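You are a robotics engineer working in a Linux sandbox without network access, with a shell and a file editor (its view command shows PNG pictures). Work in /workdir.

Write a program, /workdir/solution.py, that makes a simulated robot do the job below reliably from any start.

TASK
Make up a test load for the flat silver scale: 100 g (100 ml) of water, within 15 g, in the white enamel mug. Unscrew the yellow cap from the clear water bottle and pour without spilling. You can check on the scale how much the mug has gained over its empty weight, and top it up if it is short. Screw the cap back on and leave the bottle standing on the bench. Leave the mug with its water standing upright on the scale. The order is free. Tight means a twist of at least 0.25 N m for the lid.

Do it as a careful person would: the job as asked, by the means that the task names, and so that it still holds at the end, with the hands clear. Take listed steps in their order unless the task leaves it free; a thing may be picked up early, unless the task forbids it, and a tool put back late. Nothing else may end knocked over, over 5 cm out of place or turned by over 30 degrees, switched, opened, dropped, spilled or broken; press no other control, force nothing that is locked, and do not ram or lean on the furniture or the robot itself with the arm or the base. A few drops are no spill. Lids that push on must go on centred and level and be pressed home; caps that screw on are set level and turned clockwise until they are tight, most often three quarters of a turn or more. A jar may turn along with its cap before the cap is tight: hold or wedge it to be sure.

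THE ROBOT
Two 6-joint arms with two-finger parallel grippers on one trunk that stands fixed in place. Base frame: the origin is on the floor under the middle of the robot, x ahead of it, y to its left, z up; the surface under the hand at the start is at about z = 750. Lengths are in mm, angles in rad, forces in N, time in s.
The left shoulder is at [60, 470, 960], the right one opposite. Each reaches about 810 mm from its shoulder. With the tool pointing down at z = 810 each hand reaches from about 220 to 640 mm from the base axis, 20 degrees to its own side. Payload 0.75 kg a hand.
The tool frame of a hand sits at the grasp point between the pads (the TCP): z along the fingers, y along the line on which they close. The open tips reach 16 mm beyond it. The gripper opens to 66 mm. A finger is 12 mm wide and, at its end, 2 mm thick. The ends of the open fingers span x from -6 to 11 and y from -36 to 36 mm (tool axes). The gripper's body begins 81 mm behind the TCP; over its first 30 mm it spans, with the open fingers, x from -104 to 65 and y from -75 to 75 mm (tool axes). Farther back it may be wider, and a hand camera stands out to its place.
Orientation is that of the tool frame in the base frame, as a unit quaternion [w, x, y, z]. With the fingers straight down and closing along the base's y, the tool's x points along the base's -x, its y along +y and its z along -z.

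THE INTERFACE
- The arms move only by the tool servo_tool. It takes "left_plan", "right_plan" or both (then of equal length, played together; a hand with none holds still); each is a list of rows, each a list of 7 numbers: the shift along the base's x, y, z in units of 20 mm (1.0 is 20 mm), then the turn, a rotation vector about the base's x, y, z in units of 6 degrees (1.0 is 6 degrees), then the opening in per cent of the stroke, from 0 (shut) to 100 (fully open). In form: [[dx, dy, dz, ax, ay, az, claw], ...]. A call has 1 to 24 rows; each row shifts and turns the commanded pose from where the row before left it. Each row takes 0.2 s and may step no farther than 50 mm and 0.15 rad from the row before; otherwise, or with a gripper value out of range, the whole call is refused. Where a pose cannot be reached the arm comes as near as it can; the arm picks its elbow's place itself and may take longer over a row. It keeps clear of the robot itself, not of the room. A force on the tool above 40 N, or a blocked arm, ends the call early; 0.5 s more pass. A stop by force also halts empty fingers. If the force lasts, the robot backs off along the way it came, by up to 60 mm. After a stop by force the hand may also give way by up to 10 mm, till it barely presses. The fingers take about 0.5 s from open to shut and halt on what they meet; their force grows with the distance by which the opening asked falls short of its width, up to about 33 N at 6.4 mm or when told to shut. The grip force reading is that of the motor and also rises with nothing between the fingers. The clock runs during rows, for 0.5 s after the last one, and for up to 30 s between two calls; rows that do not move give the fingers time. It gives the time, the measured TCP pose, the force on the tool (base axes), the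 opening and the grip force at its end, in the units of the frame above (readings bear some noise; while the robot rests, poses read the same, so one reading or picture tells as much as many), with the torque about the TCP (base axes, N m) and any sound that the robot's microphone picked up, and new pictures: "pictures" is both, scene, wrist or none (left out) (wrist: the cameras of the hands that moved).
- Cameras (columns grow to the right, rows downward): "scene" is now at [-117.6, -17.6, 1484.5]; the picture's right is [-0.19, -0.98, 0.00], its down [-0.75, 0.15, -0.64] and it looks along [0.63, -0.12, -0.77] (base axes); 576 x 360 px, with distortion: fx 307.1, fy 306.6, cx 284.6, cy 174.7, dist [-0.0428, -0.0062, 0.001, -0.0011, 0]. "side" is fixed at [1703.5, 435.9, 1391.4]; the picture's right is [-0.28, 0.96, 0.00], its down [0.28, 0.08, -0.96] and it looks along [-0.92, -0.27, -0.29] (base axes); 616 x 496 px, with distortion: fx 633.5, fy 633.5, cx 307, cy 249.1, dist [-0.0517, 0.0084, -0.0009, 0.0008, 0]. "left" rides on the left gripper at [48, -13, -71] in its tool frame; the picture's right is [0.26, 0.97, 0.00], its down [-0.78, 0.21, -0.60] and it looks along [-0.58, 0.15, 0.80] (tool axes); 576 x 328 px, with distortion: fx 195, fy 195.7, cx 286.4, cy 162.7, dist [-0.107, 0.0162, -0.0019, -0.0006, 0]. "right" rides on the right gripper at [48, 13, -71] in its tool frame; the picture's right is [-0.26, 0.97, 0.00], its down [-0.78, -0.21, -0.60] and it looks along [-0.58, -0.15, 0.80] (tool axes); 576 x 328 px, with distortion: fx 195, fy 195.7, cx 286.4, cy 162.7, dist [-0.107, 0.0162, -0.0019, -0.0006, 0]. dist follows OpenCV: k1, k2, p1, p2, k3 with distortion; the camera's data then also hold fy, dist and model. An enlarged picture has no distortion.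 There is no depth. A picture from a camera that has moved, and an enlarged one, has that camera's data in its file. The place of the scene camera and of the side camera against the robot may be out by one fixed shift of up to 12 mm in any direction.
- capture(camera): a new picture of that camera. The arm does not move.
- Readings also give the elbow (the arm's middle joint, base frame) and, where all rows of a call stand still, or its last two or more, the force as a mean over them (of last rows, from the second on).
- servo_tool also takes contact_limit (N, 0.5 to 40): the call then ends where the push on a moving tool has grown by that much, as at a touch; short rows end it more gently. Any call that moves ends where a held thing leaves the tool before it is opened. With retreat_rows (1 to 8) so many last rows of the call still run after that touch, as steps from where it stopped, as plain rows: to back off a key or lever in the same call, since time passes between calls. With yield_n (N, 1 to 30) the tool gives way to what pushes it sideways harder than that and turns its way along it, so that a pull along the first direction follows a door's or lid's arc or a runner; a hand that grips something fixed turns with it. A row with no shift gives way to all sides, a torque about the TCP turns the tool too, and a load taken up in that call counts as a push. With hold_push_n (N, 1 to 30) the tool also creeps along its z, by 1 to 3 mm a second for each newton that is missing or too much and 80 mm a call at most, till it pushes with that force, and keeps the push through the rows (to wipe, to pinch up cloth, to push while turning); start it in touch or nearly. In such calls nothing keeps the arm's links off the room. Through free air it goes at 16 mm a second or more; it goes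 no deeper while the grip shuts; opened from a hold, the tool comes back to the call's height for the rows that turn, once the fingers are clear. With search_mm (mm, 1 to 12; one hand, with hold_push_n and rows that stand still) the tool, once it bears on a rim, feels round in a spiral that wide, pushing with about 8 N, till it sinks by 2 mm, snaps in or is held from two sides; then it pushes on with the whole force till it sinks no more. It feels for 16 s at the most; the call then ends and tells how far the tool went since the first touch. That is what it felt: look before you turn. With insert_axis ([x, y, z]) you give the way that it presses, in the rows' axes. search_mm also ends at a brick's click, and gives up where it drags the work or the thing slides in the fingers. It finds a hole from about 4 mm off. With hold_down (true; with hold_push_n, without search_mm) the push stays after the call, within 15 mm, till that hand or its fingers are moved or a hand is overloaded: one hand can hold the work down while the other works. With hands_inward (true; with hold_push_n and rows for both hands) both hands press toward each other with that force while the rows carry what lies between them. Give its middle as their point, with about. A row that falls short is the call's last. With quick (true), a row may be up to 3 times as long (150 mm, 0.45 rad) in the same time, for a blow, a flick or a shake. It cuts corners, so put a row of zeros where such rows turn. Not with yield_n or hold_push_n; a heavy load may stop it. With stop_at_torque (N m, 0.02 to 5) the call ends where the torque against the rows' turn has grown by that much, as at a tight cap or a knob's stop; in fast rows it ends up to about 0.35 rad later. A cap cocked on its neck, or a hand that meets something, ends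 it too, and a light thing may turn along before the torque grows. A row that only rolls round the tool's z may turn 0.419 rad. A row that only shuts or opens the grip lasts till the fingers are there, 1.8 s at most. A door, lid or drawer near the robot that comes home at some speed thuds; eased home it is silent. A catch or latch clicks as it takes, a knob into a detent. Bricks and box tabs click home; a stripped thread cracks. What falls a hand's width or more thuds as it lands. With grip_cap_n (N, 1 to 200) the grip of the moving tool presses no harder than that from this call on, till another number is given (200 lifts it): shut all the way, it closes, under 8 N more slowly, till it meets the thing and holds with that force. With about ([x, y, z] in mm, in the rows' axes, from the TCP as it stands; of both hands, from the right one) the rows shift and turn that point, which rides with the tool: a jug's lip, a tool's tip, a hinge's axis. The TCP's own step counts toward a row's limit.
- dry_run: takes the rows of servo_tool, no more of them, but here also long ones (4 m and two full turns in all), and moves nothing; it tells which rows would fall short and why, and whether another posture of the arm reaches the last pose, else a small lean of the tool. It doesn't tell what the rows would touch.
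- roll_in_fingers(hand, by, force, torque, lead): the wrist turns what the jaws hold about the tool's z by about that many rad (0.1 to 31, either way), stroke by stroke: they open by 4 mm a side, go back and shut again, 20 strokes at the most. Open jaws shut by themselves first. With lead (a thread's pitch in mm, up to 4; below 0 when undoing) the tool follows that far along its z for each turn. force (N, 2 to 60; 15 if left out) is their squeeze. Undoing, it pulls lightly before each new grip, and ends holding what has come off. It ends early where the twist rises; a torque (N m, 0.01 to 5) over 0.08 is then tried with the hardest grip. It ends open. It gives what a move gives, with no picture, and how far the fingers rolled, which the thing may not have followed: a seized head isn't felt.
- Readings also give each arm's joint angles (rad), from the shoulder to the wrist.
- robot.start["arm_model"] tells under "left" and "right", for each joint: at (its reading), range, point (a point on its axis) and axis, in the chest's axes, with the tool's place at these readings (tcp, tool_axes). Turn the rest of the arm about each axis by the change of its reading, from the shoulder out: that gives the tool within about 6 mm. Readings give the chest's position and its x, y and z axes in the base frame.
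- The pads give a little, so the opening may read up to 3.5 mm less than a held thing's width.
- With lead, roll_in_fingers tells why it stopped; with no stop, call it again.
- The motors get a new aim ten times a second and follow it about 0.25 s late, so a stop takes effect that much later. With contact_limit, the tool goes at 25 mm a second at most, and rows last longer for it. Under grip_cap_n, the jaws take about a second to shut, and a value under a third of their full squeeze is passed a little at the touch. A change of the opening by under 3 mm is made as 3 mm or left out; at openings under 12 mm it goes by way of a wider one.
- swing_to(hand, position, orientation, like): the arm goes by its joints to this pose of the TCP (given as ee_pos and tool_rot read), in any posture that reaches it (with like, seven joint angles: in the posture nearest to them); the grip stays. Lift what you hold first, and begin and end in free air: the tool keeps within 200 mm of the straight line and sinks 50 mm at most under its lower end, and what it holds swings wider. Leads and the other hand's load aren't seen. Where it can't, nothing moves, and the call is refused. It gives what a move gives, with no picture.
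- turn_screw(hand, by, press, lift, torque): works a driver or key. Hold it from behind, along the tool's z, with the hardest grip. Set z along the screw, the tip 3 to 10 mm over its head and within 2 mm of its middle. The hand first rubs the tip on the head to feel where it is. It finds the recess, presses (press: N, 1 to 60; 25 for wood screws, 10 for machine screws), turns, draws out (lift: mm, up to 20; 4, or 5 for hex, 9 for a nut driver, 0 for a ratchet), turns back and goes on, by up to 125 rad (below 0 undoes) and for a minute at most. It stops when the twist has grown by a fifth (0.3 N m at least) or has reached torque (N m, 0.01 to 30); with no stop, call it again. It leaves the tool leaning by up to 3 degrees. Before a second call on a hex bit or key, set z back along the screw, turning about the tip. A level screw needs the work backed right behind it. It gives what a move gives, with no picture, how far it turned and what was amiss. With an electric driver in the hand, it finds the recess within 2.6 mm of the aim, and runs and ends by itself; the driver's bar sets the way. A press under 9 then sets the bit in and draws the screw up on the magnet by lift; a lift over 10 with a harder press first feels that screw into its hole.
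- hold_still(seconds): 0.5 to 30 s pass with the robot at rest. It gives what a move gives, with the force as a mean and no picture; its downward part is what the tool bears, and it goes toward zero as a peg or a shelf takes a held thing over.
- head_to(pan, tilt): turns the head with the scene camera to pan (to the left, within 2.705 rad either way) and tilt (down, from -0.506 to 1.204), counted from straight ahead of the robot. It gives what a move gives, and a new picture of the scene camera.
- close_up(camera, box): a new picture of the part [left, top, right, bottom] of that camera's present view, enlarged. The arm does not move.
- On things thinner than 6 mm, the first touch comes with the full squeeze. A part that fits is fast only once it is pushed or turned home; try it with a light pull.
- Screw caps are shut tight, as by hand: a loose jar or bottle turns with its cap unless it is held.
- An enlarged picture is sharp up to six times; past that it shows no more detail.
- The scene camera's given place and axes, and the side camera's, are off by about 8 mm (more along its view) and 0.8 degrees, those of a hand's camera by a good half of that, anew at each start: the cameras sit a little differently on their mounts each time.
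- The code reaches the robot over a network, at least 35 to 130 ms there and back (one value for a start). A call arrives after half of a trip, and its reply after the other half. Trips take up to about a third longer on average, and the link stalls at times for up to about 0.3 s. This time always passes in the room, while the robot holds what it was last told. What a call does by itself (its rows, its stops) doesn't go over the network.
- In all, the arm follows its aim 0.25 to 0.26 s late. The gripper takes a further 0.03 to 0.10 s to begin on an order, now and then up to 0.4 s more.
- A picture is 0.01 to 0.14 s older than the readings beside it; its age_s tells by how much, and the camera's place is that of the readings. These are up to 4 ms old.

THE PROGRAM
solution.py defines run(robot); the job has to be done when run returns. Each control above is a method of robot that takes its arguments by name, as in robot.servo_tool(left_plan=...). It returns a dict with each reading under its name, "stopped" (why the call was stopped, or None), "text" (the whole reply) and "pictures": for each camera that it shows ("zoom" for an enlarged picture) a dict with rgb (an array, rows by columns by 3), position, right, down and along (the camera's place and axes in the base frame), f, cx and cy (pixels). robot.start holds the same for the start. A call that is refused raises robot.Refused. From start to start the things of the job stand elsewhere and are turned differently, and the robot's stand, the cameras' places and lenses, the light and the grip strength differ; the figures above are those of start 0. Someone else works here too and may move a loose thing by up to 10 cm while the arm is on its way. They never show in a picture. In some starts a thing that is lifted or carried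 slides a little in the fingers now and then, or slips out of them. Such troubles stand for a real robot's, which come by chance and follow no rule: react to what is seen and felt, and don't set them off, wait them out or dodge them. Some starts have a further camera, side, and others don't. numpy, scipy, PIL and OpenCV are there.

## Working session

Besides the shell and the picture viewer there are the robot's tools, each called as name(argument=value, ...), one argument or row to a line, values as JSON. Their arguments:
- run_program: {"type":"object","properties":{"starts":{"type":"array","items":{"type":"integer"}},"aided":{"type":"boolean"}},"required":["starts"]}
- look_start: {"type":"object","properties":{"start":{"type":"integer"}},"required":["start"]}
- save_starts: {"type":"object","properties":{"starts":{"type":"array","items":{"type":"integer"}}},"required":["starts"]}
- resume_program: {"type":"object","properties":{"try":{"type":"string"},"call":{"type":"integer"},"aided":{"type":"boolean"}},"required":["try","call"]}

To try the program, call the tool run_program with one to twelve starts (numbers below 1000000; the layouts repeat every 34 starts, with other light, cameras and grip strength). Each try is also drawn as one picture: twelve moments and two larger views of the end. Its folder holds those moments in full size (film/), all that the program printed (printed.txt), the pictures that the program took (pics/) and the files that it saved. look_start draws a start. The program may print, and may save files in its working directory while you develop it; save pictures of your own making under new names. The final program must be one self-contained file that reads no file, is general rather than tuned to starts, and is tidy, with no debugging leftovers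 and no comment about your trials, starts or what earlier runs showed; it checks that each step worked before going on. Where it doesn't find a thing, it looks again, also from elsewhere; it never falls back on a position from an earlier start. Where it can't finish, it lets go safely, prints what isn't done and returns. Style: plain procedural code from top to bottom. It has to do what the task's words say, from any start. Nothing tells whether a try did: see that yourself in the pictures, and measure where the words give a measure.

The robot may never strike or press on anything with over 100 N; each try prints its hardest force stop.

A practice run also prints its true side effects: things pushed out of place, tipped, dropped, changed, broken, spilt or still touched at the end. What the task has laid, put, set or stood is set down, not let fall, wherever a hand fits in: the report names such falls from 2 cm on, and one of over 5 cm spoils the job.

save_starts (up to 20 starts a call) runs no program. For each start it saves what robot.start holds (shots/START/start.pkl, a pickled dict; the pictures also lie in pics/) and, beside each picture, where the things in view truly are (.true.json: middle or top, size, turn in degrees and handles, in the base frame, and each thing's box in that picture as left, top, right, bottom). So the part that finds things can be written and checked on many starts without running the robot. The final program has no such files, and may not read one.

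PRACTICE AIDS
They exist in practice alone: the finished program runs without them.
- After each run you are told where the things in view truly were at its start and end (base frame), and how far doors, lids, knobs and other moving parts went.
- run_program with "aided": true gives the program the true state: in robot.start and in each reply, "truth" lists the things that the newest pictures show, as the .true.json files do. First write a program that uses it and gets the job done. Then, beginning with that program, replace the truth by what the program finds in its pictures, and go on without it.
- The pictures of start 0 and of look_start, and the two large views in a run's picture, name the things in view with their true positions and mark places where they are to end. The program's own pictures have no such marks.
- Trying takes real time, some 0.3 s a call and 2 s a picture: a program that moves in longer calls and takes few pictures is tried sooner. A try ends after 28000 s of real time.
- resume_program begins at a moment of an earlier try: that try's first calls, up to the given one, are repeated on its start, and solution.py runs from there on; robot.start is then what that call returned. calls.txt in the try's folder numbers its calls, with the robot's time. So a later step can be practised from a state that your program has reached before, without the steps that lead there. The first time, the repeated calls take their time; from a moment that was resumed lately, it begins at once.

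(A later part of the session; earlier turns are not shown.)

```bash
cd /workdir/dev; cat p1_core.py p2_see.py
```

```text
"""Weigh out 100 g of water from a screw-cap bottle into a mug on a scale.

The arms first calibrate themselves on the grain of the bench. The mug is set on
the scale, the left hand holds the bottle and pours, and the right hand works the
cap and reads the scale with its camera. Lengths are in mm, angles in rad.
"""
import itertools

import cv2
import numpy as np
from scipy.optimize import least_squares
from scipy.spatial.transform import Rotation

WATER = 100  # grams to pour
BENCH = 750.0
UP = np.array([0.0, 0.0, 1.0])
DEG = np.pi / 180
HANDS = ("left", "right")
REAL_JOINTS = [0, 1, 3, 4, 5, 6]
PITCH = 3.0  # of the cap's thread
TIGHT = 0.55  # N m as read, which leaves room for the wrist's friction
WRIST = 200.0  # from the TCP back to the middle of the wrist
FRICTION_LAG = np.array([0.0015, 0.016, 0.005, 0.002, 0.003, 0.0005])

ARMS = {}  # per hand: kinematics, friction state and grip order
ERRORS = {}  # per camera: its mount's shift and turn, and before them a hand's six joint offsets
NOW = {}  # the newest readings, and how far the job has got
HELD = {}  # per hand that carries something: its name, the fingers' width and a pose in which it can be set down


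class Stuck(Exception):
    """A step that cannot be done."""


# ---------------------------------------------------------------- kinematics

def turn(vector):
    return Rotation.from_rotvec(vector).as_matrix()


def turn_of(matrix):
    return Rotation.from_matrix(matrix).as_rotvec()


def norm(vector):
    return float(np.linalg.norm(vector))


def at(point, z):
    return np.array([point[0], point[1], z], float)


def heading(yaw):
    return np.array([np.cos(yaw), np.sin(yaw), 0.0])


def tool(yaw, tilt=0.0, roll=0.0):
    """Fingers down, then leant by tilt toward the heading yaw, then rolled."""
    return turn(UP * yaw) @ turn([0, -tilt, 0]) @ np.diag([-1.0, 1, -1]) @ turn(UP * roll)


def set_up_arms(start):
    NOW.clear()
    HELD.clear()
    NOW.update(start)
    ERRORS.update(left=np.zeros(12), right=np.zeros(12), scene=np.zeros(6))
    chest = np.array(start["chest position"])
    for hand in HANDS:
        model = start["arm_model"][hand]
        axes = np.array(model["axis"])[REAL_JOINTS]
        ARMS[hand] = {
            "at": np.array(model["at"])[REAL_JOINTS],
            "range": np.array(model["range"])[REAL_JOINTS],
            "points": np.array(model["point"])[REAL_JOINTS] + chest,
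            "axes": axes / np.linalg.norm(axes, axis=1)[:, None],
            "tcp": np.array(model["tcp"]) + chest,
            "tool": Rotation.from_matrix(np.array(model["tool_axes"]).T).as_matrix(),
            "first picture": start["pictures"][hand],
            "lag": np.zeros(6),
            "grip": 100.0,
        }


def forward(hand, q):
    """The TCP, the tool's axes, the Jacobian and the joints' places at angles q."""
    arm = ARMS[hand]
    R, t, axes, points = np.eye(3), np.zeros(3), [], []
    for axis, point, Q in zip(arm["axes"], arm["points"], turn(arm["axes"] * (q - arm["at"])[:, None])):
        axes.append(R @ axis)
        points.append(R @ point + t)
        t = t + R @ (point - Q @ point)
        R = R @ Q
    p, axes, points = R @ arm["tcp"] + t, np.array(axes), np.array(points)
    return p, R @ arm["tool"], np.vstack([np.cross(axes, p - points).T, axes.T]), points


def inverse(hand, p, R, q):
    """Joint readings near q that truly put the tool at (p, R), or None. A straight wrist keeps its roll."""
    limits = ARMS[hand]["range"] + [0.03, -0.03]
    weight, keep, first = np.array([1, 1, 1, 200, 200, 200.0]), np.array([0, 0, 0, 60.0, 0, 0]), q
    for _ in range(40):
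        here, axes, jacobian, _ = forward(hand, q + ERRORS[hand][:6])
        miss = np.r_[p - here, turn_of(R @ axes.T)] * weight
        jacobian = jacobian * weight[:, None]
        step = np.linalg.solve(jacobian.T @ jacobian + np.diag(keep + 9), jacobian.T @ miss + keep * (first - q))
        q, last = np.clip(q + step * min(1, 0.4 / (np.abs(step).max() + 1e-9)), *limits.T), q
        if norm(q - last) < 1e-4:
            break
    return q if norm(miss) < 8 else None


def posture(hand, p, R):
    """Joint readings for a pose, with the elbow up and the forearm rolled least, or None."""
    arm = ARMS[hand]
    way = p - WRIST * R[:, 2] - arm["points"][1]
    if norm(way) > 600:
        return None
    half_bend = np.arccos(norm(way) / 606)
    q = np.array([np.arctan2(way[1], way[0]) * arm["axes"][0, 2],
                  79 * DEG - np.arcsin(way[2] / norm(way)) - half_bend, 11 * DEG + 2 * half_bend, 0, 0, 0])
    _, axes, jacobian, _ = forward(hand, q)
    M = axes.T @ R
    roll = np.arctan(M[1, 2] / (M[0, 2] + 1e-9))
    M = turn(-UP * roll) @ M
    q[3:] = np.array([roll, np.arctan2(M[0, 2], M[2, 2]), np.arctan2(M[1, 0], M[1, 1])])
    q[3:] *= np.sign((jacobian[3:, 3:] * axes[:, [2, 1, 2]]).sum(0))
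    return inverse(hand, p, R, q - ERRORS[hand][:6])


def angles(hand):
    return np.array(NOW[hand + "_joint angles"])[REAL_JOINTS]


def pose(hand):
    """Where the tool truly is."""
    return forward(hand, angles(hand) + ERRORS[hand][:6])[:2]


def bearing(hand, point):
    """The yaw of the line from a shoulder to a point."""
    way = point - ARMS[hand]["points"][1]
    return float(np.arctan2(way[1], way[0]))


def width(hand):
    return NOW[hand + "_grip_width"]


# -------------------------------------------------------------------- motion

def act(control, **arguments):
    reply = control(**arguments)
    NOW.update(reply)
    return reply


def feel_load(hand):
    """Fingers that have closed further tell that their load has slid in them or is gone."""
    if hand not in HELD:
        return
    load = HELD[hand]
    if width(hand) < 0.35 * load["width"]:
        raise Stuck("the %s slipped out of the %s hand" % (HELD.pop(hand)["name"], hand))
    if width(hand) < load["width"] - 6:
        load["width"] = width(hand)
        raise Stuck("the %s slid in the %s hand" % (load["name"], hand))


def send(robot, hand, steps, **options):
    """Play steps (shift and turn, base axes) as rows. Returns why it was stopped, or None."""
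    rows = []
    for step in steps:
        count = int(max(norm(step[:3]) / 48, norm(step[3:]) / 0.14)) + 1
        row = np.r_[step[:3] / 20, step[3:] / (6 * DEG)] / count
        rows += [row.tolist() + [ARMS[hand]["grip"]]] * count
    for first in range(0, len(rows), 24):
        stopped = act(robot.servo_tool, **{hand + "_plan": rows[first:first + 24]}, **options)["stopped"]
        feel_load(hand)
        if stopped:
            return stopped
    return None


def follow(robot, hand, path, **options):
    """Lead the joints along a path of readings, each ahead of it by its friction lag."""
    arm = ARMS[hand]
    last, lag, steps = angles(hand), arm["lag"], []
    p, R = forward(hand, last + lag)[:2]
    lengths = np.abs(np.array(path) - last).max(0)
    for q in path:
        lag = np.clip(lag + 6 * (lengths > 0.0015) * (q - last), -FRICTION_LAG, FRICTION_LAG)
        next_p, next_R = forward(hand, q + lag)[:2]
        steps.append(np.r_[next_p - p, turn_of(next_R @ R.T)])
        p, R, last = next_p, next_R, q
    stopped = send(robot, hand, steps, **options)
    lag = lag + (last - angles(hand)) * (lengths < 0.06)  # after a long way, what is left over is sag
    arm["lag"] = np.clip(lag, -FRICTION_LAG, FRICTION_LAG) * (not stopped)
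    return stopped


def relax(robot, hand):
    """Take back the lead that the joints have over their friction, so that the hand does not creep."""
    (p, R), (led_p, led_R) = [forward(hand, angles(hand) + lag)[:2] for lag in (0, ARMS[hand]["lag"])]
    ARMS[hand]["lag"] = np.zeros(6)
    send(robot, hand, [np.r_[p - led_p, turn_of(R @ led_R.T)]])


def eased(count):
    """Fractions of a move, one for each row, that start and end gently."""
    even = np.arange(1, count + 1) / count
    return even - 0.6 * np.sin(2 * np.pi * even) / (2 * np.pi)


def trace(hand, poses):
    """The joint readings from here along a list of poses."""
    path, q = [], angles(hand)
    for p, R in poses:
        q = inverse(hand, p, R, q)
        if q is None:
            raise Stuck("the %s hand cannot reach %s" % (hand, np.round(p)))
        path.append(q)
    return path


def line(hand, start, end, fractions):
    """Poses on the straight line between two; the tool also turns along with the arm."""
    first, last = [turn(-UP * bearing(hand, p)) @ R for p, R in (start, end)]
    spin = turn_of(last @ first.T)
    points = [start[0] + (end[0] - start[0]) * s for s in fractions]
    return [(p, turn(UP * bearing(hand, p)) @ turn(spin * s) @ first) for p, s in zip(points, fractions)]


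def move(robot, hand, p, R, speed=120.0):
    """Go straight to a pose; a degree of turn counts as 4 mm. Returns why it was stopped, or None."""
    here, axes = pose(hand)
    count = int(max(norm(p - here), 4 * norm(turn_of(R @ axes.T)) / DEG) / (0.2 * speed)) + 1
    return follow(robot, hand, trace(hand, line(hand, (here, axes), (p, R), eased(count))))


def swing(robot, hand, q, speed=180.0):
    """Go to joint readings q, each joint turning evenly; slower after a stop."""
    for _ in range(3):
        last = angles(hand)
        count = int(max(np.abs(q - last) * [600, 600, 500, 200, 200, 120]) / (0.2 * speed)) + 1
        stopped = follow(robot, hand, [last + (q - last) * s for s in eased(count)])
        if not stopped and np.abs(q - angles(hand)).max() < 20 * DEG:
            return
        speed /= 2
    raise Stuck("the %s arm did not get round: %s" % (hand, stopped))


def reach(robot, hand, p, R, speed=120.0, within=3.0):
    """Move to a pose and correct what friction and load leave over; slower after a stop."""
    stops = 0
    for attempt in range(14):
        stopped = move(robot, hand, p, R, speed / 2 ** stops)
        stops += bool(stopped)
        if stops > 2:
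            raise Stuck("the %s arm was stopped: %s" % (hand, stopped))
        here, axes = pose(hand)
        if max(norm(p - here), 100 * norm(turn_of(R @ axes.T))) < within + 0.7 * max(attempt - 5, 0):
            return
    raise Stuck("the %s hand did not get to its aim" % hand)


def twist(robot, by, rate=40 * DEG, **options):
    """Roll the right hand alone, clockwise from above, and sink it by the thread's pitch."""
    axis = forward("right", angles("right"))[1][:, 2]
    count = int(abs(by) / (0.2 * rate)) + 1
    step = np.r_[-UP * PITCH / (2 * np.pi), axis] * by / count
    return send(robot, "right", [step] * count, **options)


def grip(robot, hand, opening, **options):
    """Order an opening in mm; returns the one that the fingers came to."""
    ARMS[hand]["grip"] = float(np.clip(opening / 0.66, 0, 100))
    send(robot, hand, [np.zeros(6)] * 2, **options)
    return width(hand)


# ------------------------------------------------------------------- cameras

def view_of(picture, camera, q):
    """A picture with its camera, put right by the calibration; q are a hand's joint readings."""
    view = {"rgb": picture["rgb"], "picture": picture, "camera": camera, "q": q,
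            "place": np.array(picture["position"], float),
            "axes": np.array([picture["right"], picture["down"], picture["along"]], float).T,
            "focal": np.array([picture["f"], picture.get("fy", picture["f"])]),
            "centre": np.array([picture["cx"], picture["cy"]]),
            "dist": np.array(picture.get("dist", np.zeros(5)))}
    error = ERRORS[camera]
    p, R = true_p, true_R = np.zeros(3), np.eye(3)
    if camera in HANDS:
        p, R = forward(camera, q)[:2]
        true_p, true_R = forward(camera, q + error[:6])[:2]
    view["place"] = true_p + true_R @ (R.T @ (view["place"] - p) + error[-6:-3])
    view["axes"] = true_R @ turn(error[-3:]) @ R.T @ view["axes"]
    return view


def look(robot, camera):
    picture = robot.capture(camera=camera)["pictures"][camera]
    return view_of(picture, camera, angles(camera) if camera in HANDS else None)


def project(view, points):
    """Pixels of points; NaN for those that the lens cannot show."""
    d = (np.asarray(points, float) - view["place"]) @ view["axes"]
    depth = np.where(d[..., 2] > 1, d[..., 2], np.nan)
    x, y = d[..., 0] / depth, d[..., 1] / depth
    r = x * x + y * y
    k = view["dist"]
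    gain = np.where(r < (6.0 if view["camera"] in HANDS else 2.0), 1 + k[0] * r + k[1] * r * r, np.nan)
    bent = np.stack([x * gain + 2 * k[2] * x * y + k[3] * (r + 2 * x * x),
                     y * gain + 2 * k[3] * x * y + k[2] * (r + 2 * y * y)], -1)
    return bent * view["focal"] + view["centre"]


def colours(view, points):
    """The picture's colours at a table of points; black where they are out of view."""
    pixels = np.nan_to_num(project(view, points), nan=-9).astype(np.float32)
    return cv2.remap(view["rgb"], pixels, None, cv2.INTER_LINEAR).astype(np.float32)


def lens_at(hand, q):
    """What a hand's camera would see at joint readings q, as a view without a new picture."""
    first = ARMS[hand]["first picture"]
    p, R = forward(hand, q)[:2]
    carry = R @ ARMS[hand]["tool"].T
    moved = {name: carry @ first[name] for name in ("right", "down", "along")}
    return view_of(dict(first, position=p + carry @ (first["position"] - ARMS[hand]["tcp"]), **moved), hand, q)


def look_close(robot, hand, point, radius):
    """An enlarged view of a ball round a point; the whole view if that lies outside it."""
    lens = lens_at(hand, angles(hand))
    pixels = project(lens, point + radius * np.vstack([lens["axes"].T, -lens["axes"].T]))
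    size = np.array(lens["rgb"].shape[1::-1])
    if np.isnan(pixels).any() or (pixels.mean(0) < 0).any() or (pixels.mean(0) > size).any():
        return look(robot, hand)
    box = np.r_[np.maximum(pixels.min(0), 0), np.minimum(pixels.max(0) + 1, size)].astype(int)
    return view_of(robot.close_up(camera=hand, box=box.tolist())["pictures"]["zoom"], hand, angles(hand))


def grid(low, high, step, z):
    x, y = np.meshgrid(np.arange(low[0], high[0], step), np.arange(low[1], high[1], step), indexing="ij")
    return np.stack([x, y, np.full_like(x, z)], -1)


# --------------------------------------------------------------- calibration

def grain(view, points):
    """The wood grain that a view shows at a grid of bench points, and where it shows any."""
    rgb = colours(view, points)
    grey = rgb.mean(2)
    wood = (grey > 55) & (rgb[..., 0] > rgb[..., 2] * 1.12) & (rgb[..., 2] > rgb[..., 0] * 0.3)
    wood = cv2.morphologyEx(wood.astype(np.uint8), cv2.MORPH_CLOSE, np.ones((9, 9)))
    sight = view["place"] - points
    wood = cv2.erode(wood, np.ones((5, 5))) * (sight[..., 2] > 0.42 * np.linalg.norm(sight, axis=2))
    wood = wood.astype(np.float32)
    fine, broad = [cv2.GaussianBlur(np.log(grey + 5) * wood, (0, 0), s) / (cv2.GaussianBlur(wood, (0, 0), s) + 1e-4)
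                   for s in (1.2, 6)]
    return (fine - broad) * wood, wood


def match_grain(first, second, points, span, half=16):
    """Pairs of bench points at which two views show the same grain, up to span cells apart."""
< truncated lines 368-420 >
...for spot, k in zip(pair, (i, j))])
        if len(owners) < 50:
            return False
        owners, rays = np.array(owners), np.array(rays)
        rays /= np.linalg.norm(rays, axis=2)[..., None]
        errors = least_squares(calibration_misfit, errors, args=(views, owners, rays), x_scale="jac",
                               loss="soft_l1", f_scale=step, max_nfev=15).x
        misfit = calibration_misfit(errors, views, owners, rays)
    well_seen = [view["camera"] for k, view in enumerate(views) if (owners == k).sum() > 30]
    return np.median(np.abs(misfit)) < 1.0 and min(well_seen.count(hand) for hand in HANDS) >= 5

# ------------------------------------------------------- finding the things

WORK_AREA = (np.array([160.0, -560.0]), np.array([800.0, 520.0]))
CAP_Z = BENCH + 210  # middle of the cap on the standing bottle
RING_Z = BENCH + 200  # the yellow ring that stays on its neck
RING_RADIUS = 15.8
LABEL_Z = BENCH + 112  # the top of its label
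BOTTLE_RADIUS = 31.0
MUG_RADIUS = 43.0
MUG_HEIGHT = 78.0  # to the middle of its dark rim
PAN_Z = BENCH + 18
PAN = np.array([18.0, 0.0, 0.0])  # places on the scale, from its middle
DISPLAY = np.array([-86.0, 2.0, 0.0])
BUTTON = np.array([-86.0, -55.0, 0.0])
FONT = """
...+###+.......+##+......#####+.....+####.........###...+#######+....+####+...#########....#####+.....+###+..............
..#######....+####+.....#######+...#######+......+###...+#######+...+######+..#########...#######+...#######.............
.+##+..##+..+#####+....###+..###..###+.+###.....+####...+##.........##+..###........+##..###...###..###...##+............
.###...###..+#..##+....##+...+##..##+...+##.....##+##...+##........+##..............##+..###...+##..##+...+##...+###..##.
.##+...+##......##+..........+##........+##....+#+.##...###........##+.............+##...###...+##..##+...+##..+#####+##+
.##+...+##......##+..........###.......+##+....##..##...########...##++###+........##.....##+.+##+..##+...+##+.###..+###+
.##+...+##......##+.........###......####+....##...##...#########..########+......###......#####+...###...###++##+...+##+
.##+...+##......##+.......+###.......#####...+#+...##...+##...###..###+..###.....+##+.....###+###+..+########++##....+##+
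.##+...+##......##+......+###...........###..##....##..........##+.###....##+....###.....###...+##...+####+##++##.....##+
.###...+##......##+.....+###.............##++##########........##+.###....##+....##+.....##+....##+........##.+##.....##+
.###...###......##+.....###.......##+....##++##########.+++...+##+.+##....##+...+##......##+....##+.......+##.+##+...+##+
.+##+..##+......##+....###+.......###...###........##...###...###...##+..###....###......###...+##+.###..+##+..###...###+
..#######...+#########.#########+.+########........##...+#######+...+######+....###......+########...#######...+########+
...#####....+########+.#########+...#####+.........##....+#####+.....+####+.....###.......+#####+.....####+.....+###..##+
.....................................................................................................................+##+
...............................................................................................................###...###.
...............................................................................................................+###+###+.
................................................................................................................+#####+..
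"""  # the display's signs, 1 mm to a character


def circle(radius, z=0.0, count=60):
    angle = np.arange(count) * 2 * np.pi / count
    return np.c_[radius * np.cos(angle), radius * np.sin(angle), np.full(count, z)]


LEVEL = np.eye(3)[:2]
LOOSE_CAP = np.vstack([circle(14.5, 6.3), circle(15.9, 4.8), circle(15.9, -6.5)])
CAP_SHAPE = np.vstack([LOOSE_CAP, circle(RING_RADIUS, -14)])  # with the ring under it


def warmth(rgb):
    """Under 0.1 on enamel and steel, about 0.25 on wood and 0.7 on the cap."""
    return (rgb[..., 0] - rgb[..., 2]) / (rgb[..., 0] + rgb[..., 2] + 10)


def is_yellow(rgb):
    red, green, blue = np.moveaxis(rgb, -1, 0)
    return (green - blue > 0.26 * (green + blue + 20)) & (green > 0.55 * red) & (red > green)


def mean_over(image, offsets, step):
    """For each cell of a grid, the mean of an image over these offsets from it."""
    cells = np.round(offsets[:, :2] / step).astype(int)
    span = np.abs(cells).max()
    kernel = np.zeros((2 * span + 1,) * 2, np.float32)
    np.add.at(kernel, tuple((cells + span).T), 1 / len(cells))
    return cv2.filter2D(image.astype(np.float32), -1, kernel, borderType=cv2.BORDER_CONSTANT)


def best_of(score, points):
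    cell = np.unravel_index(score.argmax(), score.shape)
    return points[cell], float(score[cell])


def box_means(mask, pixels, halves):
    """The means of a mask over squares round pixels."""
    total = cv2.integral(mask.astype(np.float32))
    low, high = [np.clip(pixels + 0.5 + sign * halves[..., None], 0, mask.shape[::-1]).astype(np.float32)
                 for sign in (-1, 1)]
    sums = [cv2.remap(total, a[..., 0], b[..., 1], cv2.INTER_LINEAR, borderMode=cv2.BORDER_REPLICATE)
            for a in (low, high) for b in (low, high)]
    return (sums[0] - sums[1] - sums[2] + sums[3]) / (2 * halves) ** 2


def find_cap(views, area=WORK_AREA):
    """Where the views agree on a yellow spot of the cap's size at its height, and how well."""
    points = grid(area[0] - 40, area[1] + 40, 2.0, CAP_Z - 3)
    score = np.zeros(points.shape[:2])
    for view in views:
        pixels = np.nan_to_num(project(view, points), nan=-999)
        per_mm = view["focal"][0] / np.linalg.norm(points - view["place"], axis=2)
        yellow = is_yellow(view["rgb"].astype(np.float32))
        inside, near, far = [box_means(yellow, pixels, half * per_mm) for half in (11, 21, 33)]
        around = (33 ** 2 * far - 21 ** 2 * near) / (33 ** 2 - 21 ** 2)
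        clear = box_means(view["rgb"].max(2) > 70, pixels, 11 * per_mm) > 0.85
        score += clear * (inside * (1 - around) ** 2 - 2 * np.maximum(0.35 - inside, 0))
    spot, strength = best_of(cv2.GaussianBlur(score, (0, 0), 1.5), points)
    return at(spot, CAP_Z), strength


def fit_yellow(view, point, shape, free):
    """Shift a yellow shape along the free axes to its outline in a view; also gives the share that fits."""
    yellow = is_yellow(view["rgb"].astype(np.float32)).astype(np.uint8)
    yellow = cv2.morphologyEx(yellow, cv2.MORPH_OPEN, np.ones((3, 3)))
    ways = circle(1, count=48)[:, :2].T
    for margin in (14, 6, 3):
        outline = project(view, point + shape)
        if np.isnan(outline).any():
            return point, 0.0
        per_mm = view["focal"][0] / ((point - view["place"]) @ view["axes"][:, 2])
        limit = (outline @ ways).max(0) + margin * per_mm
        extents = np.argwhere(yellow)[:, ::-1] @ ways
        extents = extents[(extents < limit).all(1)]
        if len(extents) < 30:
            return point, 0.0
        seen = extents.max(0)
        used = seen < limit - 2
        if used.sum() < 12:
            continue
        fit = least_squares(lambda x: ((project(view, point + x @ free + shape) @ ways).max(0) - seen)[used] / per_mm,
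                            np.zeros(len(free)), loss="cauchy", f_scale=margin / 8)
        point = point + fit.x @ free
    misses = ((project(view, point + shape) @ ways).max(0) - seen) / per_mm
    return point, float((np.abs(misses) < max(1.0, 1.2 / per_mm)).mean())


def find_mug(views, z, area=WORK_AREA):
    """Where the views show the mug's dark rim at height z, and how well."""
    points = grid(area[0] - 60, area[1] + 60, 1.5, z)
    rim = circle(MUG_RADIUS - 0.5, count=180)
    score = np.zeros(points.shape[:2])
    for view in views:
        grey = np.log(colours(view, points).mean(2) + 10)
        closed = cv2.morphologyEx(grey, cv2.MORPH_CLOSE, cv2.getStructuringElement(cv2.MORPH_ELLIPSE, (9, 9)))
        dark = np.clip((closed - grey) / 0.4, 0, 1) * (closed > np.log(60))
        beside = np.maximum(mean_over(dark, rim * 0.8, 1.5), mean_over(dark, rim * 1.2, 1.5))
        score += np.maximum(mean_over(dark, rim, 1.5) - beside, 0) ** 2
    spot, strength = best_of(score, points)
    return spot, strength ** 0.5


def fit_rim(view, point):
    """Shift the mug's rim on to its dark line in a view; also gives the share that fits."""
    ways = circle(1, count=72)
    for span in (12, 6):
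        radii = MUG_RADIUS + np.arange(-span, span, 0.25)
        grey = cv2.GaussianBlur(colours(view, point + ways[:, None] * radii[:, None]).mean(2), (11, 1), 3)
        clear = (np.minimum(grey[:, 0], grey[:, -1]) > 1.3 * grey.min(1)) & (grey.min(1) > 3)
        spots = (point + ways * radii[grey.argmin(1), None])[clear, :2]
        if len(spots) < 20:
            return point, 0.0
        fit = least_squares(lambda x: np.linalg.norm(spots - x[:2], axis=1) - x[2], [*point[:2], MUG_RADIUS],
                            loss="cauchy")
        size = np.clip(fit.x[2] / MUG_RADIUS, 0.9, 1.1)
        point = view["place"] + (at(fit.x, point[2]) - view["place"]) / size
    return point, float((np.abs(fit.fun) < 1.5).sum() / len(ways) * (abs(size - 1) < 0.06))


def find_handle(views, mug):
    """The yaw at which the views show a pale bar beside the mug's rim."""
    points = mug - 11 * UP + circle(1, count=72)[:, None] * np.array([54.0, 57, 60, 63])[:, None]
    score = np.zeros(72)
    for view in views:
        blue = np.log(colours(view, points)[..., 2] + 5).mean(1)
        beside = np.array([np.roll(blue, 3), np.roll(blue, -3)])
        score += np.clip(blue - beside.max(0), 0, 0.2) * (beside.min(0) > np.log(35))
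    return 5 * DEG * (np.roll(score, 1) + score + np.roll(score, -1)).argmax()


def find_scale(views, area=WORK_AREA):
    """The middle of the scale's top, its yaw and how well its grey outline and dark button show."""
    points = grid(area[0] - 130, area[1] + 130, 2.0, PAN_Z)
    steps, darks, weights = np.zeros((2,) + points.shape[:2]), 0, 0
    for view in views:
        rgb = colours(view, points)
        grey = rgb.mean(2)
        sight = view["place"] - points
        clear = cv2.morphologyEx((grey > 45).astype(np.uint8), cv2.MORPH_CLOSE, np.ones((13, 13)))
        weight = cv2.erode(clear, np.ones((7, 7))) * np.clip(sight[..., 2] / np.linalg.norm(sight, axis=2), 0, 1) ** 2
        steps += np.clip(np.gradient(cv2.GaussianBlur(warmth(rgb), (0, 0), 1.2)), -0.03, 0.03) / 0.03 * weight
        darks += np.clip(1 - grey / (mean_over(grey, circle(14), 2.0) + 1), 0, 0.4) / 0.4 * weight
        weights += weight
    steps, darks = steps / (weights + 0.15), darks / (weights + 0.15)
    along = np.linspace(-1, 1, 60)
    ends, sides = np.c_[np.full(60, 110), 70 * along, 0 * along], np.c_[95 * along, np.full(60, 85), 0 * along]
    best = (None, 0.0, -1.0)
    for yaw in np.arange(-30, 31, 2) * DEG:
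        R = turn(UP * yaw)
        score = mean_over(darks, (BUTTON + circle(5)) @ R.T, 2.0)
        for edge, normal in ((ends, R[:2, 0]), (sides, R[:2, 1])):
            across = np.tensordot(normal, steps, 1)
            score += mean_over(across, edge @ R.T, 2.0) - mean_over(across, -edge @ R.T, 2.0)
        spot, strength = best_of(score, points)
        if strength > best[2]:
            best = (spot, yaw, strength)
    return best


def fit_ring(view, point):
    """Shift the yellow ring of the open neck, level, on to its outer edge in a view; also gives the share that fits."""
    ways = circle(1, count=72)
    cells = grid(point[:2] - 45, point[:2] + 45, 0.5, point[2])
    yellow = is_yellow(colours(view, cells))
    point = best_of(mean_over(yellow, circle(RING_RADIUS - 0.8), 0.5) - mean_over(yellow, circle(10), 0.5), cells)[0]
    radii = RING_RADIUS + np.arange(-3, 3, 0.1)
    for _ in range(2):
        yellow = is_yellow(colours(view, point + ways[:, None] * radii[:, None])).astype(np.uint8)
        yellow = cv2.morphologyEx(yellow, cv2.MORPH_OPEN, np.ones((1, 7)))
        clear = yellow.any(1) & (yellow[:, -1] == 0)
        spots = (point + ways * radii[::-1][yellow[:, ::-1].argmax(1), None])[clear, :2]
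        if len(spots) < 15:
            return point, 0.0
        fit = least_squares(lambda x: np.linalg.norm(spots - x, axis=1) - RING_RADIUS, point[:2],
                            loss="cauchy", f_scale=0.3)
        point = at(fit.x, point[2])
    return point, float((np.abs(fit.fun) < 0.5).sum() / len(ways))


def fit_label(view, top, R):
    """How far the green line that tops the label lies below its usual place in a hand with axes R, or None."""
    slides, angle = np.arange(-18, 62, 0.5), np.arange(-20, 21, 2) * DEG
    arc = BOTTLE_RADIUS * np.c_[0 * angle, np.sin(angle), -np.cos(angle)]
    red, green, blue = np.moveaxis(colours(view, top + (slides[:, None, None] * [1, 0, 0] + arc) @ R.T), -1, 0)
    greenness = np.percentile((2 * green - red - blue) / (2 * green + 20), 40, axis=1)
    line_like = greenness[4:-4] - np.maximum(greenness[:-8], greenness[8:])
    lines = slides[4:-4][line_like > np.interp(slides[4:-4], [0, 35], [0.025, 0.08])]  # it shows better near the lens
    return float(lines[0]) if len(lines) else None


def fit_neck(view, ring, R):
    """How far the ring of a bottle in a hand with axes R lies aside from a place, and how well it shows there."""
    arc = circle(RING_RADIUS, count=36)
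    arc = arc[arc[:, 0] > -3, ::-1] * [0, 1, -1]
    shifts = np.array(list(itertools.product([0], np.arange(-6, 7, 1.0), np.arange(-30, 31, 1.0))))
    on, beside = [is_yellow(colours(view, ring + (shifts[:, None] + points) @ R.T)).mean(1)
                  for points in (0.97 * arc, 1.2 * arc - [2, 0, 0])]
    score = on - beside
    return shifts[score > score.max() - 0.06].mean(0), float(score.max())


def is_wood(rgb):
    return (warmth(rgb) > 0.14) & ~is_yellow(rgb)


def read_display(view, scale, yaw):
    """The grams that the scale shows in a view, or None."""
    cells = grid((-36, -64), (36, 64), 0.5, 0)[::-1, ::-1] + DISPLAY
    ink = -cv2.GaussianBlur(colours(view, scale + cells @ turn(UP * yaw).T).mean(2), (0, 0), 0.8)
    font = np.array([[".+#".index(mark) for mark in row] for row in FONT.split()], np.float32)
    fits = [cv2.matchTemplate(ink, sign, cv2.TM_CCOEFF_NORMED)
            for sign in np.hsplit(cv2.GaussianBlur(cv2.resize(font, None, fx=2, fy=2), (0, 0), 0.8), 11)]
    digits = np.array([cv2.dilate(fit, np.ones((7, 5))) for fit in fits[:10]])
    places = [np.roll(digits, shift, axis=2) for shift in (34, 57, 79)]
    row, column = np.unravel_index((2 * fits[10] + places[0].max(0)).argmax(), fits[10].shape)
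    text = ""
    for place in places:
        second, best = np.sort(place[:, row, column])[-2:]
        if best < 0.55:
            break
        if best < 0.75 or best - second < 0.03:
            return None
        text = str(place[:, row, column].argmax()) + text
    return int(text) if text and fits[10][row, column] > 0.7 else None
```

```bash
cd /workdir/dev; cat p3_plan.py; cat devrun.py; cat L.sh; cat t44.py
```

```text
# ------------------------------------------------------------------ planning

def block(low, high):
    sides = [np.linspace(a, b, int((b - a) / 30) + 2) for a, b in zip(low, high)]
    return np.stack(np.meshgrid(*sides), -1).reshape(-1, 3)


HAND_SHAPE = np.vstack([block((-8, -36, -45), (11, 36, 16)), block((-22, -58, -81), (22, 58, -45)),
                        block((-40, -76, -115), (40, 76, -81)), block((40, -30, -115), (66, 30, -60)),
                        block((-140, -30, -160), (-40, 30, -81)), block((-45, -45, -200), (45, 45, -115))])
GRIP_Z = BENCH + 100  # where the left hand holds the bottle
CARRY_Z = BENCH + 305  # where it carries it, clear of the mug even if it should hang by its neck
GRIP_AHEAD = 5.0  # the bottle's axis lies this far beyond the TCP, in the middle of the pads
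LIP = np.array([GRIP_Z - CAP_Z - 3, -11, GRIP_AHEAD])  # the bottle's lip, in that hand's axes
RING = np.array([GRIP_Z - RING_Z, 0, GRIP_AHEAD])  # and the middle of the ring on its neck
LABEL = np.array([GRIP_Z - LABEL_Z, 0, GRIP_AHEAD])  # and of the label's top
THINGS = {}  # cap, mug (the middle of its rim), handle, scale, scale yaw, and the views that showed them


def gap(points, skip=()):
    """How far points lie from the known things: upright blocks with a middle, yaw, half sides, rounding and top."""
    blocks = [("robot", np.zeros(3), 0, (170, 590), 0, 835), ("room", np.zeros(3), 0, (3000, 3000), 0, BENCH),
              ("room", np.array([0, 1660, 0]), 0, (3000, 1000), 0, 3000)]
    if "cap" not in THINGS:
        blocks.append(("room", np.array([600, 0, 0]), 0, (400, 480), 0, CAP_Z + 8))
    else:
        cap, mug = THINGS["cap"], THINGS["mug"]
        blocks += [("bottle", cap, 0, (0, 0), 33, CAP_Z - 45), ("bottle", cap, 0, (0, 0), 20, CAP_Z + 8),
                   ("scale", THINGS["scale"], THINGS["scale yaw"], (105, 80), 5, PAN_Z + 4),
                   ("mug", mug, 0, (0, 0), MUG_RADIUS + 1, mug[2] + 2),
                   ("handle", mug + heading(THINGS["handle"]) * 58, THINGS["handle"], (10, 0), 8, mug[2] - 5)]
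    gaps = []
    for name, middle, yaw, half, rounding, top in blocks:
        if name not in skip:
            local = (points - middle) @ np.c_[heading(yaw), heading(yaw + 90 * DEG)]
            aside = np.linalg.norm(np.maximum(np.abs(local) - half, 0), axis=-1) - rounding
            gaps.append(np.maximum(aside, points[..., 2] - top))
    return np.min(gaps, axis=0)


def room(hand, q, skip=()):
    """How near the hand and the forearm come to the known things."""
    p, R, _, joints = forward(hand, q + ERRORS[hand][:6])
    forearm = np.linspace(joints[2], joints[4], 8)
    return min(gap(p + HAND_SHAPE @ R.T, skip).min(), gap(forearm, skip).min() - 40)


def slack(hand, poses, skip=(), span=600):
    """The least margin in room, stretch and joint range that poses leave, in mm and 40 at most."""
    least = 40.0
    for p, R in poses:
        q = posture(hand, p, R)
        if q is None:
            return -99.0
        stretch = norm(p - WRIST * R[:, 2] - ARMS[hand]["points"][1])
        spare = np.abs(ARMS[hand]["range"] - q[:, None]).min() / DEG
        least = min(least, room(hand, q, skip), (span - stretch) / 2, (stretch - 130) / 2, 2 * spare)
    return least


def backed(pose_, by):
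    """A pose drawn back along its fingers."""
    return pose_[0] - by * pose_[1][:, 2], pose_[1]


def raised(pose_, by):
    return pose_[0] + by * UP, pose_[1]


def free_spots(low, high, radius, skip):
    """Places in an area where the bench lies bare for this radius round them."""
    spots = grid(low, high, 15.0, BENCH).reshape(-1, 3)
    points = spots[:, None] + np.vstack([circle(radius, count=16), circle(radius / 2, count=8)])
    bare = np.any([is_wood(colours(view, points)) for view in THINGS["views"]], axis=0)
    for place in THINGS["places seen"]:
        bare |= np.linalg.norm((points - place)[..., :2], axis=2) < 80
    return spots[(bare.mean(1) > 0.9) & (gap(spots + UP, skip + ("room",)) > radius)]


def rim_grip(hand, mug, tilt, side, offset):
    """The pose that pinches a mug's rim on one side; offset turns the hand away from its arm's line."""
    p = mug
    for _ in range(3):
        R = tool(bearing(hand, p) + offset, tilt)
        p = mug + side * (MUG_RADIUS - 2) * R[:, 1] - UP * 14 * np.cos(tilt) ** 2
    return p, R


def plan_mug(hands, goal):
    """The best way to carry the mug's rim to a goal: its margin, the hand, and the poses to take and leave it."""
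    mug, handle, best = THINGS["mug"], heading(THINGS["handle"]), (-99.0, None, None, None)
    way = gap(np.linspace(mug, goal, 20), ("mug", "handle", "scale", "room", "robot")).min() - 65
    for hand in hands:
        for tilt in np.array([0, 15, 25, 35, 45]) * DEG:
            offsets = np.arange(-75, 76, 15) * DEG if tilt == 0 else [0.0]
            for side in (1, -1):
                takes, leaves = [], []
                for offset in offsets:
                    take, leave = [rim_grip(hand, place, tilt, side, offset) for place in (mug, goal)]
                    from_handle = np.arccos(np.clip(side * take[1][:, 1] @ handle, -1, 1)) / DEG
                    for options, end, limit in ((takes, take, from_handle - 30), (leaves, leave, 99)):
                        margin = slack(hand, [end, raised(end, 55), backed(end, 85)], ("mug", "handle"))
                        options.append((min(margin, limit) - 2 * abs(offset), end))
                first, take = max(takes, key=lambda option: option[0])
                toward_robot = [-(leave[1] @ take[1].T @ handle)[0] for _, leave in leaves]
                last, leave = leaves[np.argmax([option[0] for option in leaves] - 3 * np.array(toward_robot))]
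                if min(first, last, way) - 5 * tilt > best[0]:
                    between = slack(hand, line(hand, raised(take, 45), raised(leave, 35), [0.25, 0.5, 0.75]),
                                    ("mug", "handle"))
                    margin = min(first, last, way, between) - 5 * tilt
                    best = max(best, (margin, hand, take, leave), key=lambda plan: plan[0])
    return best


def plan_relay():
    """How the right hand brings the mug within the left one's reach."""
    spots = free_spots((340, -160), (540, 100), 80, ("mug", "handle"))
    if not len(spots):
        return -99.0, None, None, None
    far = np.max([np.linalg.norm(spots - ARMS[hand]["points"][1], axis=1) for hand in HANDS], axis=0)
    crowded = np.maximum(160 - gap(spots + 100 * UP, ("mug", "handle", "scale", "room", "robot")), 0)
    return plan_mug(["right"], spots[(far + crowded).argmin()] + MUG_HEIGHT * UP)


def cap_grip(cap, tilt=0.0, roll=0.0):
    return cap + 4 * UP, tool(bearing("right", cap), tilt, roll)


def plan_bottle(goal):
    """The best way to carry the bottle by its cap to a goal: its margin and the hand's tilt."""
    options = []
    for tilt in np.array([0, 15, 30, 45, 55, 70]) * DEG:
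        ends = [cap_grip(place, tilt) for place in (THINGS["cap"], goal)]
        poses = [raised(end, 30) for end in ends] + [backed(end, 60) for end in ends]
        options.append((slack("right", poses, ("bottle",), span=590) - 5 * tilt, tilt))
    return max(options)


def side_grip(cap, offset):
    """The pose in which the left hand holds the standing bottle."""
    return backed((at(cap, GRIP_Z), tool(bearing("left", cap) + offset, 90 * DEG)), GRIP_AHEAD)


def side_slack(cap):
    """The margin with which both hands can work on a bottle at this place, and the left one's offset."""
    above = slack("right", [raised(cap_grip(cap), 50)], ("bottle",), span=610)
    options = []
    for offset in np.array([0, -12, 12, 24]) * DEG:
        hold = side_grip(cap, offset)
        beside = slack("left", [hold, backed(hold, 70)], ("bottle", "scale", "room"), span=500)
        options.append((min(above, beside) - 10 * abs(offset), offset))
    return max(options)


def plan_stand():
    """Where the bottle should stand for both hands to work on it."""
    cap = THINGS["cap"]
    options = [(side_slack(cap)[0] + 8, cap)]
    for spot in free_spots((290, -150), (430, 30), 50, ("bottle",)):
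        if norm(spot - ARMS["left"]["points"][1]) < 710 and norm(spot - ARMS["right"]["points"][1]) < 580:
            way = gap(np.linspace(at(cap, BENCH + 15), spot + 15 * UP, 20), ("bottle", "room")).min() - 20
            options.append((min(side_slack(at(spot, CAP_Z))[0], way) - norm(spot - cap) / 100, at(spot, CAP_Z)))
    margin, stand = max(options, key=lambda option: option[0])
    if margin < 5:
        raise Stuck("there is no free place where both hands can work on the bottle")
    return stand


def pouring(yaw, tip):
    """The left hand's pose with the bottle's lip over the mug, tipped by so many degrees."""
    R = tool(yaw, 90 * DEG, tip * DEG)
    back = np.interp(tip, [0, 35, 90], [100, 15, 8])
    height = np.interp(tip, [0, 35, 45, 60, 90], [245, 135, 110, 65, 35])
    return THINGS["mug"] + heading(yaw + 90 * DEG) * back + UP * height - R @ (LIP + NOW["slid"]), R


def plan_pour():
    """The left hand's yaw for pouring; the bottle lies on the far side, clear of the display."""
    options = []
    for yaw in np.arange(-85, 31, 5) * DEG:
        poses = [pouring(yaw, tip) for tip in (0, 45, 70, 98)]
        foot = gap(np.array([p + R[:, 0] * (GRIP_Z - BENCH) for p, R in poses]), ("bottle",)).min() - 10
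        offset = yaw - bearing("left", poses[2][0])
        options.append((min(slack("left", poses, ("bottle",), span=500), foot) - 10 * abs(offset), yaw))
    margin, yaw = max(options)
    if margin < 0:
        raise Stuck("the left hand cannot pour over the mug")
    return yaw


def watching(point, nearer=0.0, higher=0.0):
    """A pose from which the right hand's camera sees a point on the scale past the cap in its fingers."""
    yaw = bearing("right", display())
    shoulder = ARMS["right"]["points"][1]
    p = shoulder + heading(yaw) * (min(norm((display() - shoulder)[:2]) - 190, 590) + nearer) + higher * UP
    tilt = 45 * DEG
    for _ in range(3):
        sight = point - p - tool(yaw, tilt) @ [48, 0, -71]
        tilt = np.arctan2(sight @ heading(yaw), -sight[2]) - 9 * DEG
    return p, tool(yaw, tilt)


def display():
    return THINGS["scale"] + turn(UP * THINGS["scale yaw"]) @ DISPLAY


def pan():
    """Where the mug's rim belongs; a little off the middle where the left hand needs room to pass it."""
    middle = THINGS["scale"] + turn(UP * THINGS["scale yaw"]) @ PAN
    return middle + heading(25 * DEG) * np.interp(middle[1], [80, 160], [18, 0]) + MUG_HEIGHT * UP

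import pickle, time, traceback, functools
np.set_printoptions(precision=1,suppress=True,linewidth=220)
LOGF=open('log.txt','a');DEPTH=[0];CALLS=[0];TRUE={}
def log(*a):
    print('%4d %4.0f'%(CALLS[0],NOW.get('clock',0)),' '*DEPTH[0],*a,file=LOGF,flush=True)
def short(x):
    if isinstance(x,np.ndarray): return str(x) if x.ndim==1 else '[tilt%.0f]'%(np.arccos(np.clip(-x[2,2],-1,1))/DEG) if x.shape==(3,3) else '[..]'
    if isinstance(x,(float,np.floating)): return '%.2f'%x
    if isinstance(x,tuple): return '('+' '.join(short(y) for y in x)+')'
    if isinstance(x,(list,dict)): return '..'
    return str(x) if isinstance(x,(str,int,bool,np.bool_)) or x is None else ''
def save(name):
    pickle.dump(dict(ARMS=ARMS,ERRORS=ERRORS,HELD=HELD,THINGS={k:v for k,v in THINGS.items() if k!='views'},extra={k:NOW[k] for k in('empty','surveys','calibrated','opened','shut','gained','slid') if k in NOW}),open('%s.pkl'%name,'wb'))
def load(robot,run_,name):
    K=pickle.load(open('/workdir/runs/%s/%s.pkl'%(run_,name),'rb'));ARMS.update(K['ARMS']);ERRORS.update(K['ERRORS']);HELD.update(K['HELD']);THINGS.update(K['THINGS']);NOW.update(robot.start);NOW.update(K['extra'])
    import glob
    THINGS['views']=pickle.load(open(sorted(glob.glob('/workdir/runs/%s/views*.pkl'%run_))[-1],'rb'))['views']
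def note_truth(T):
    out=[]
    for t in T or []:
        if t['name'] in ('water bottle','lid','enamel mug','fruit scale'):
            v=np.r_[t['centre'],t.get('yaw',0),t.get('tilt',0)]
            if t['name'] not in TRUE or np.abs(TRUE[t['name']]-v)[[0,1,2,4]].max()>1.5:
                TRUE[t['name']]=v;out.append('%s %s y%d t%d'%(t['name'].split()[-1],v[:3].astype(int),v[3],v[4]))
    if out: log('   TRUTH',' | '.join(out))
class Spy:
    def __init__(s,robot): s.r=robot;s.start=robot.start;s.Refused=robot.Refused
    def __getattr__(s,n):
        def f(**k):
            r=getattr(s.r,n)(**k);CALLS[0]+=1
            if r.get('stopped'): log('   STOP',r['stopped'][:260])
            for l in r['text'].split('\n'):
                if 'sound' in l or 'heard' in l or 'short' in l: log('   TEXT',l[:200])
            if r.get('pictures'): note_truth(r.get('truth'))
            return r
        return f
def wrap(name,enter=True,state=False,keep=False,shot=False):
    f=globals()[name]
    def g(*a,**k):
        args=' '.join(short(x) for x in a)
        if keep: save('%s_%d'%(name,CALLS[0]))
        if enter: log('>',name,args)
        DEPTH[0]+=1
        try: r=f(*a,**k)
        except Exception as e:
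            DEPTH[0]-=1;log('!',name,type(e).__name__,e);raise
        DEPTH[0]-=1
        extra=''
        if state:
            h=a[1] if len(a)>1 and isinstance(a[1],str) else 'right';p,R=pose(h)
            extra='@%s w%.1f F%s T%.2f'%(p,width(h),np.array(NOW[h+'_wrist_force']).round(),NOW[h+'_ft_torque'][2])
        if not enter or state or r is not None: log('=',name,'' if enter else args,'->',short(r),extra)
        if shot and AIDED[0]: a[0].capture(camera='scene')
        return r
    globals()[name]=g
AIDED=[False]
for n in 'arrange move_mug move_bottle hold_bottle unscrew pour fill_mug screw_on clear_hands check shut_bottle'.split(): wrap(n,keep=True)
for n in 'take_cap survey calibrate_arms park run_water spot_ring lift_over stand_bottle'.split(): wrap(n)
for n in 'set_down take_hold release'.split(): wrap(n,enter=False,state=True,shot=True)
for n in 'twist seat_cap tighten lift_cap'.split(): wrap(n,enter=False,state=True)
for n in 'find_cap find_scale find_handle plan_mug plan_bottle plan_stand plan_pour spot_mug fit_rim fit_ring read_scale weigh'.split(): wrap(n,enter=False)
_fy=fit_yellow
def fit_yellow(view,point,shape,free):
    r=_fy(view,point,shape,free)
    if 'cap' in THINGS: log('= fit_yellow',view['camera'],r[0],'%.2f'%r[1],r[0]-point)
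    return r
_fm=find_mug
def find_mug(views,*a):
    r=_fm(views,*a)
    if len(views)>1: log('= find_mug',short(r),THINGS.get('mug',''))
    return r
_reach=reach
def reach(robot,hand,p,R,**k):
    c=CALLS[0]
    try: _reach(robot,hand,p,R,**k)
    finally:
        if CALLS[0]-c>4 or norm(pose(hand)[0]-p)>k.get('within',3): log('  reach',hand,p,'calls',CALLS[0]-c,'miss',pose(hand)[0]-p,'F',np.array(NOW[hand+'_wrist_force']).round())
_cal=calibrate
def calibrate(views):
    r=_cal(views);log('cal',r,NOW.get('cal'),*[ERRORS[h]*([57.3]*6+[1]*3+[57.3]*3) for h in HANDS]);return r
_fc=find_cap
def find_cap(views):
    pickle.dump(dict(ARMS=ARMS,ERRORS=ERRORS,views=views,truth=dict(TRUE)),open('views%04d.pkl'%CALLS[0],'wb'))
    return _fc(views)
_rs=read_scale
def read_scale(robot):
    r=_rs(robot)
    if 'water bottle' in TRUE and 'left' in HELD: p,R=pose('left');NOW['rel']=R.T@(TRUE['water bottle'][:3]-p)
    return r
_rw=run_water
def run_water(*a):
    r=_rw(*a);log('bottle in hand',NOW.get('rel'),'slid',NOW['slid']);return r
_run=run
def run(robot):
    AIDED[0]=bool(robot.start.get('truth'));note_truth(robot.start.get('truth'))
    try: (globals().get('resume') or _run)(Spy(robot))
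    except Exception: log(traceback.format_exc());print(traceback.format_exc()[-300:])
#!/bin/bash
# compact log
grep -v "^  File\|^    [a-z~^]\|^ *[~^]*$\|> park\|= survey\|> survey\|calibrate_arms\|fit_rim" /workdir/runs/$1/log.txt | awk '/> run_water/{w=1;print;next} /= run_water/{w=0;print o;o=""} w&&/read_scale/{o=o" "$NF;next} w&&/TRUTH/{next} {print}' | sed 's/   */ /g; s/\[ /[/g' | cut -c1-${2:-170}
from lib import *
for run,src in (('043_start24','028_start24'),('044_start0','028_start0'),('045_start26','028_start26'),('046_start30','028_start30')):
    use(src)
    for tag,v,z,p,R,T in pickle.load(open(f'../runs/{run}/label.pkl','rb')):
        s=fit_label(v,p+R@LABEL,R)
        blur=dict(v,rgb=cv2.GaussianBlur(v['rgb'],(0,0),1.0))
        print(tag,s,fit_label(blur,p+R@LABEL,R),fit_label(z,p+R@LABEL,R),'%s %.2f'%fit_neck(z,p+R@(RING+[s,0,0]),R),'full %s %.2f'%fit_neck(v,p+R@(RING+[s,0,0]),R),'true',R.T@(T[0]['centre']-p)-[-6.5,0,5])
```

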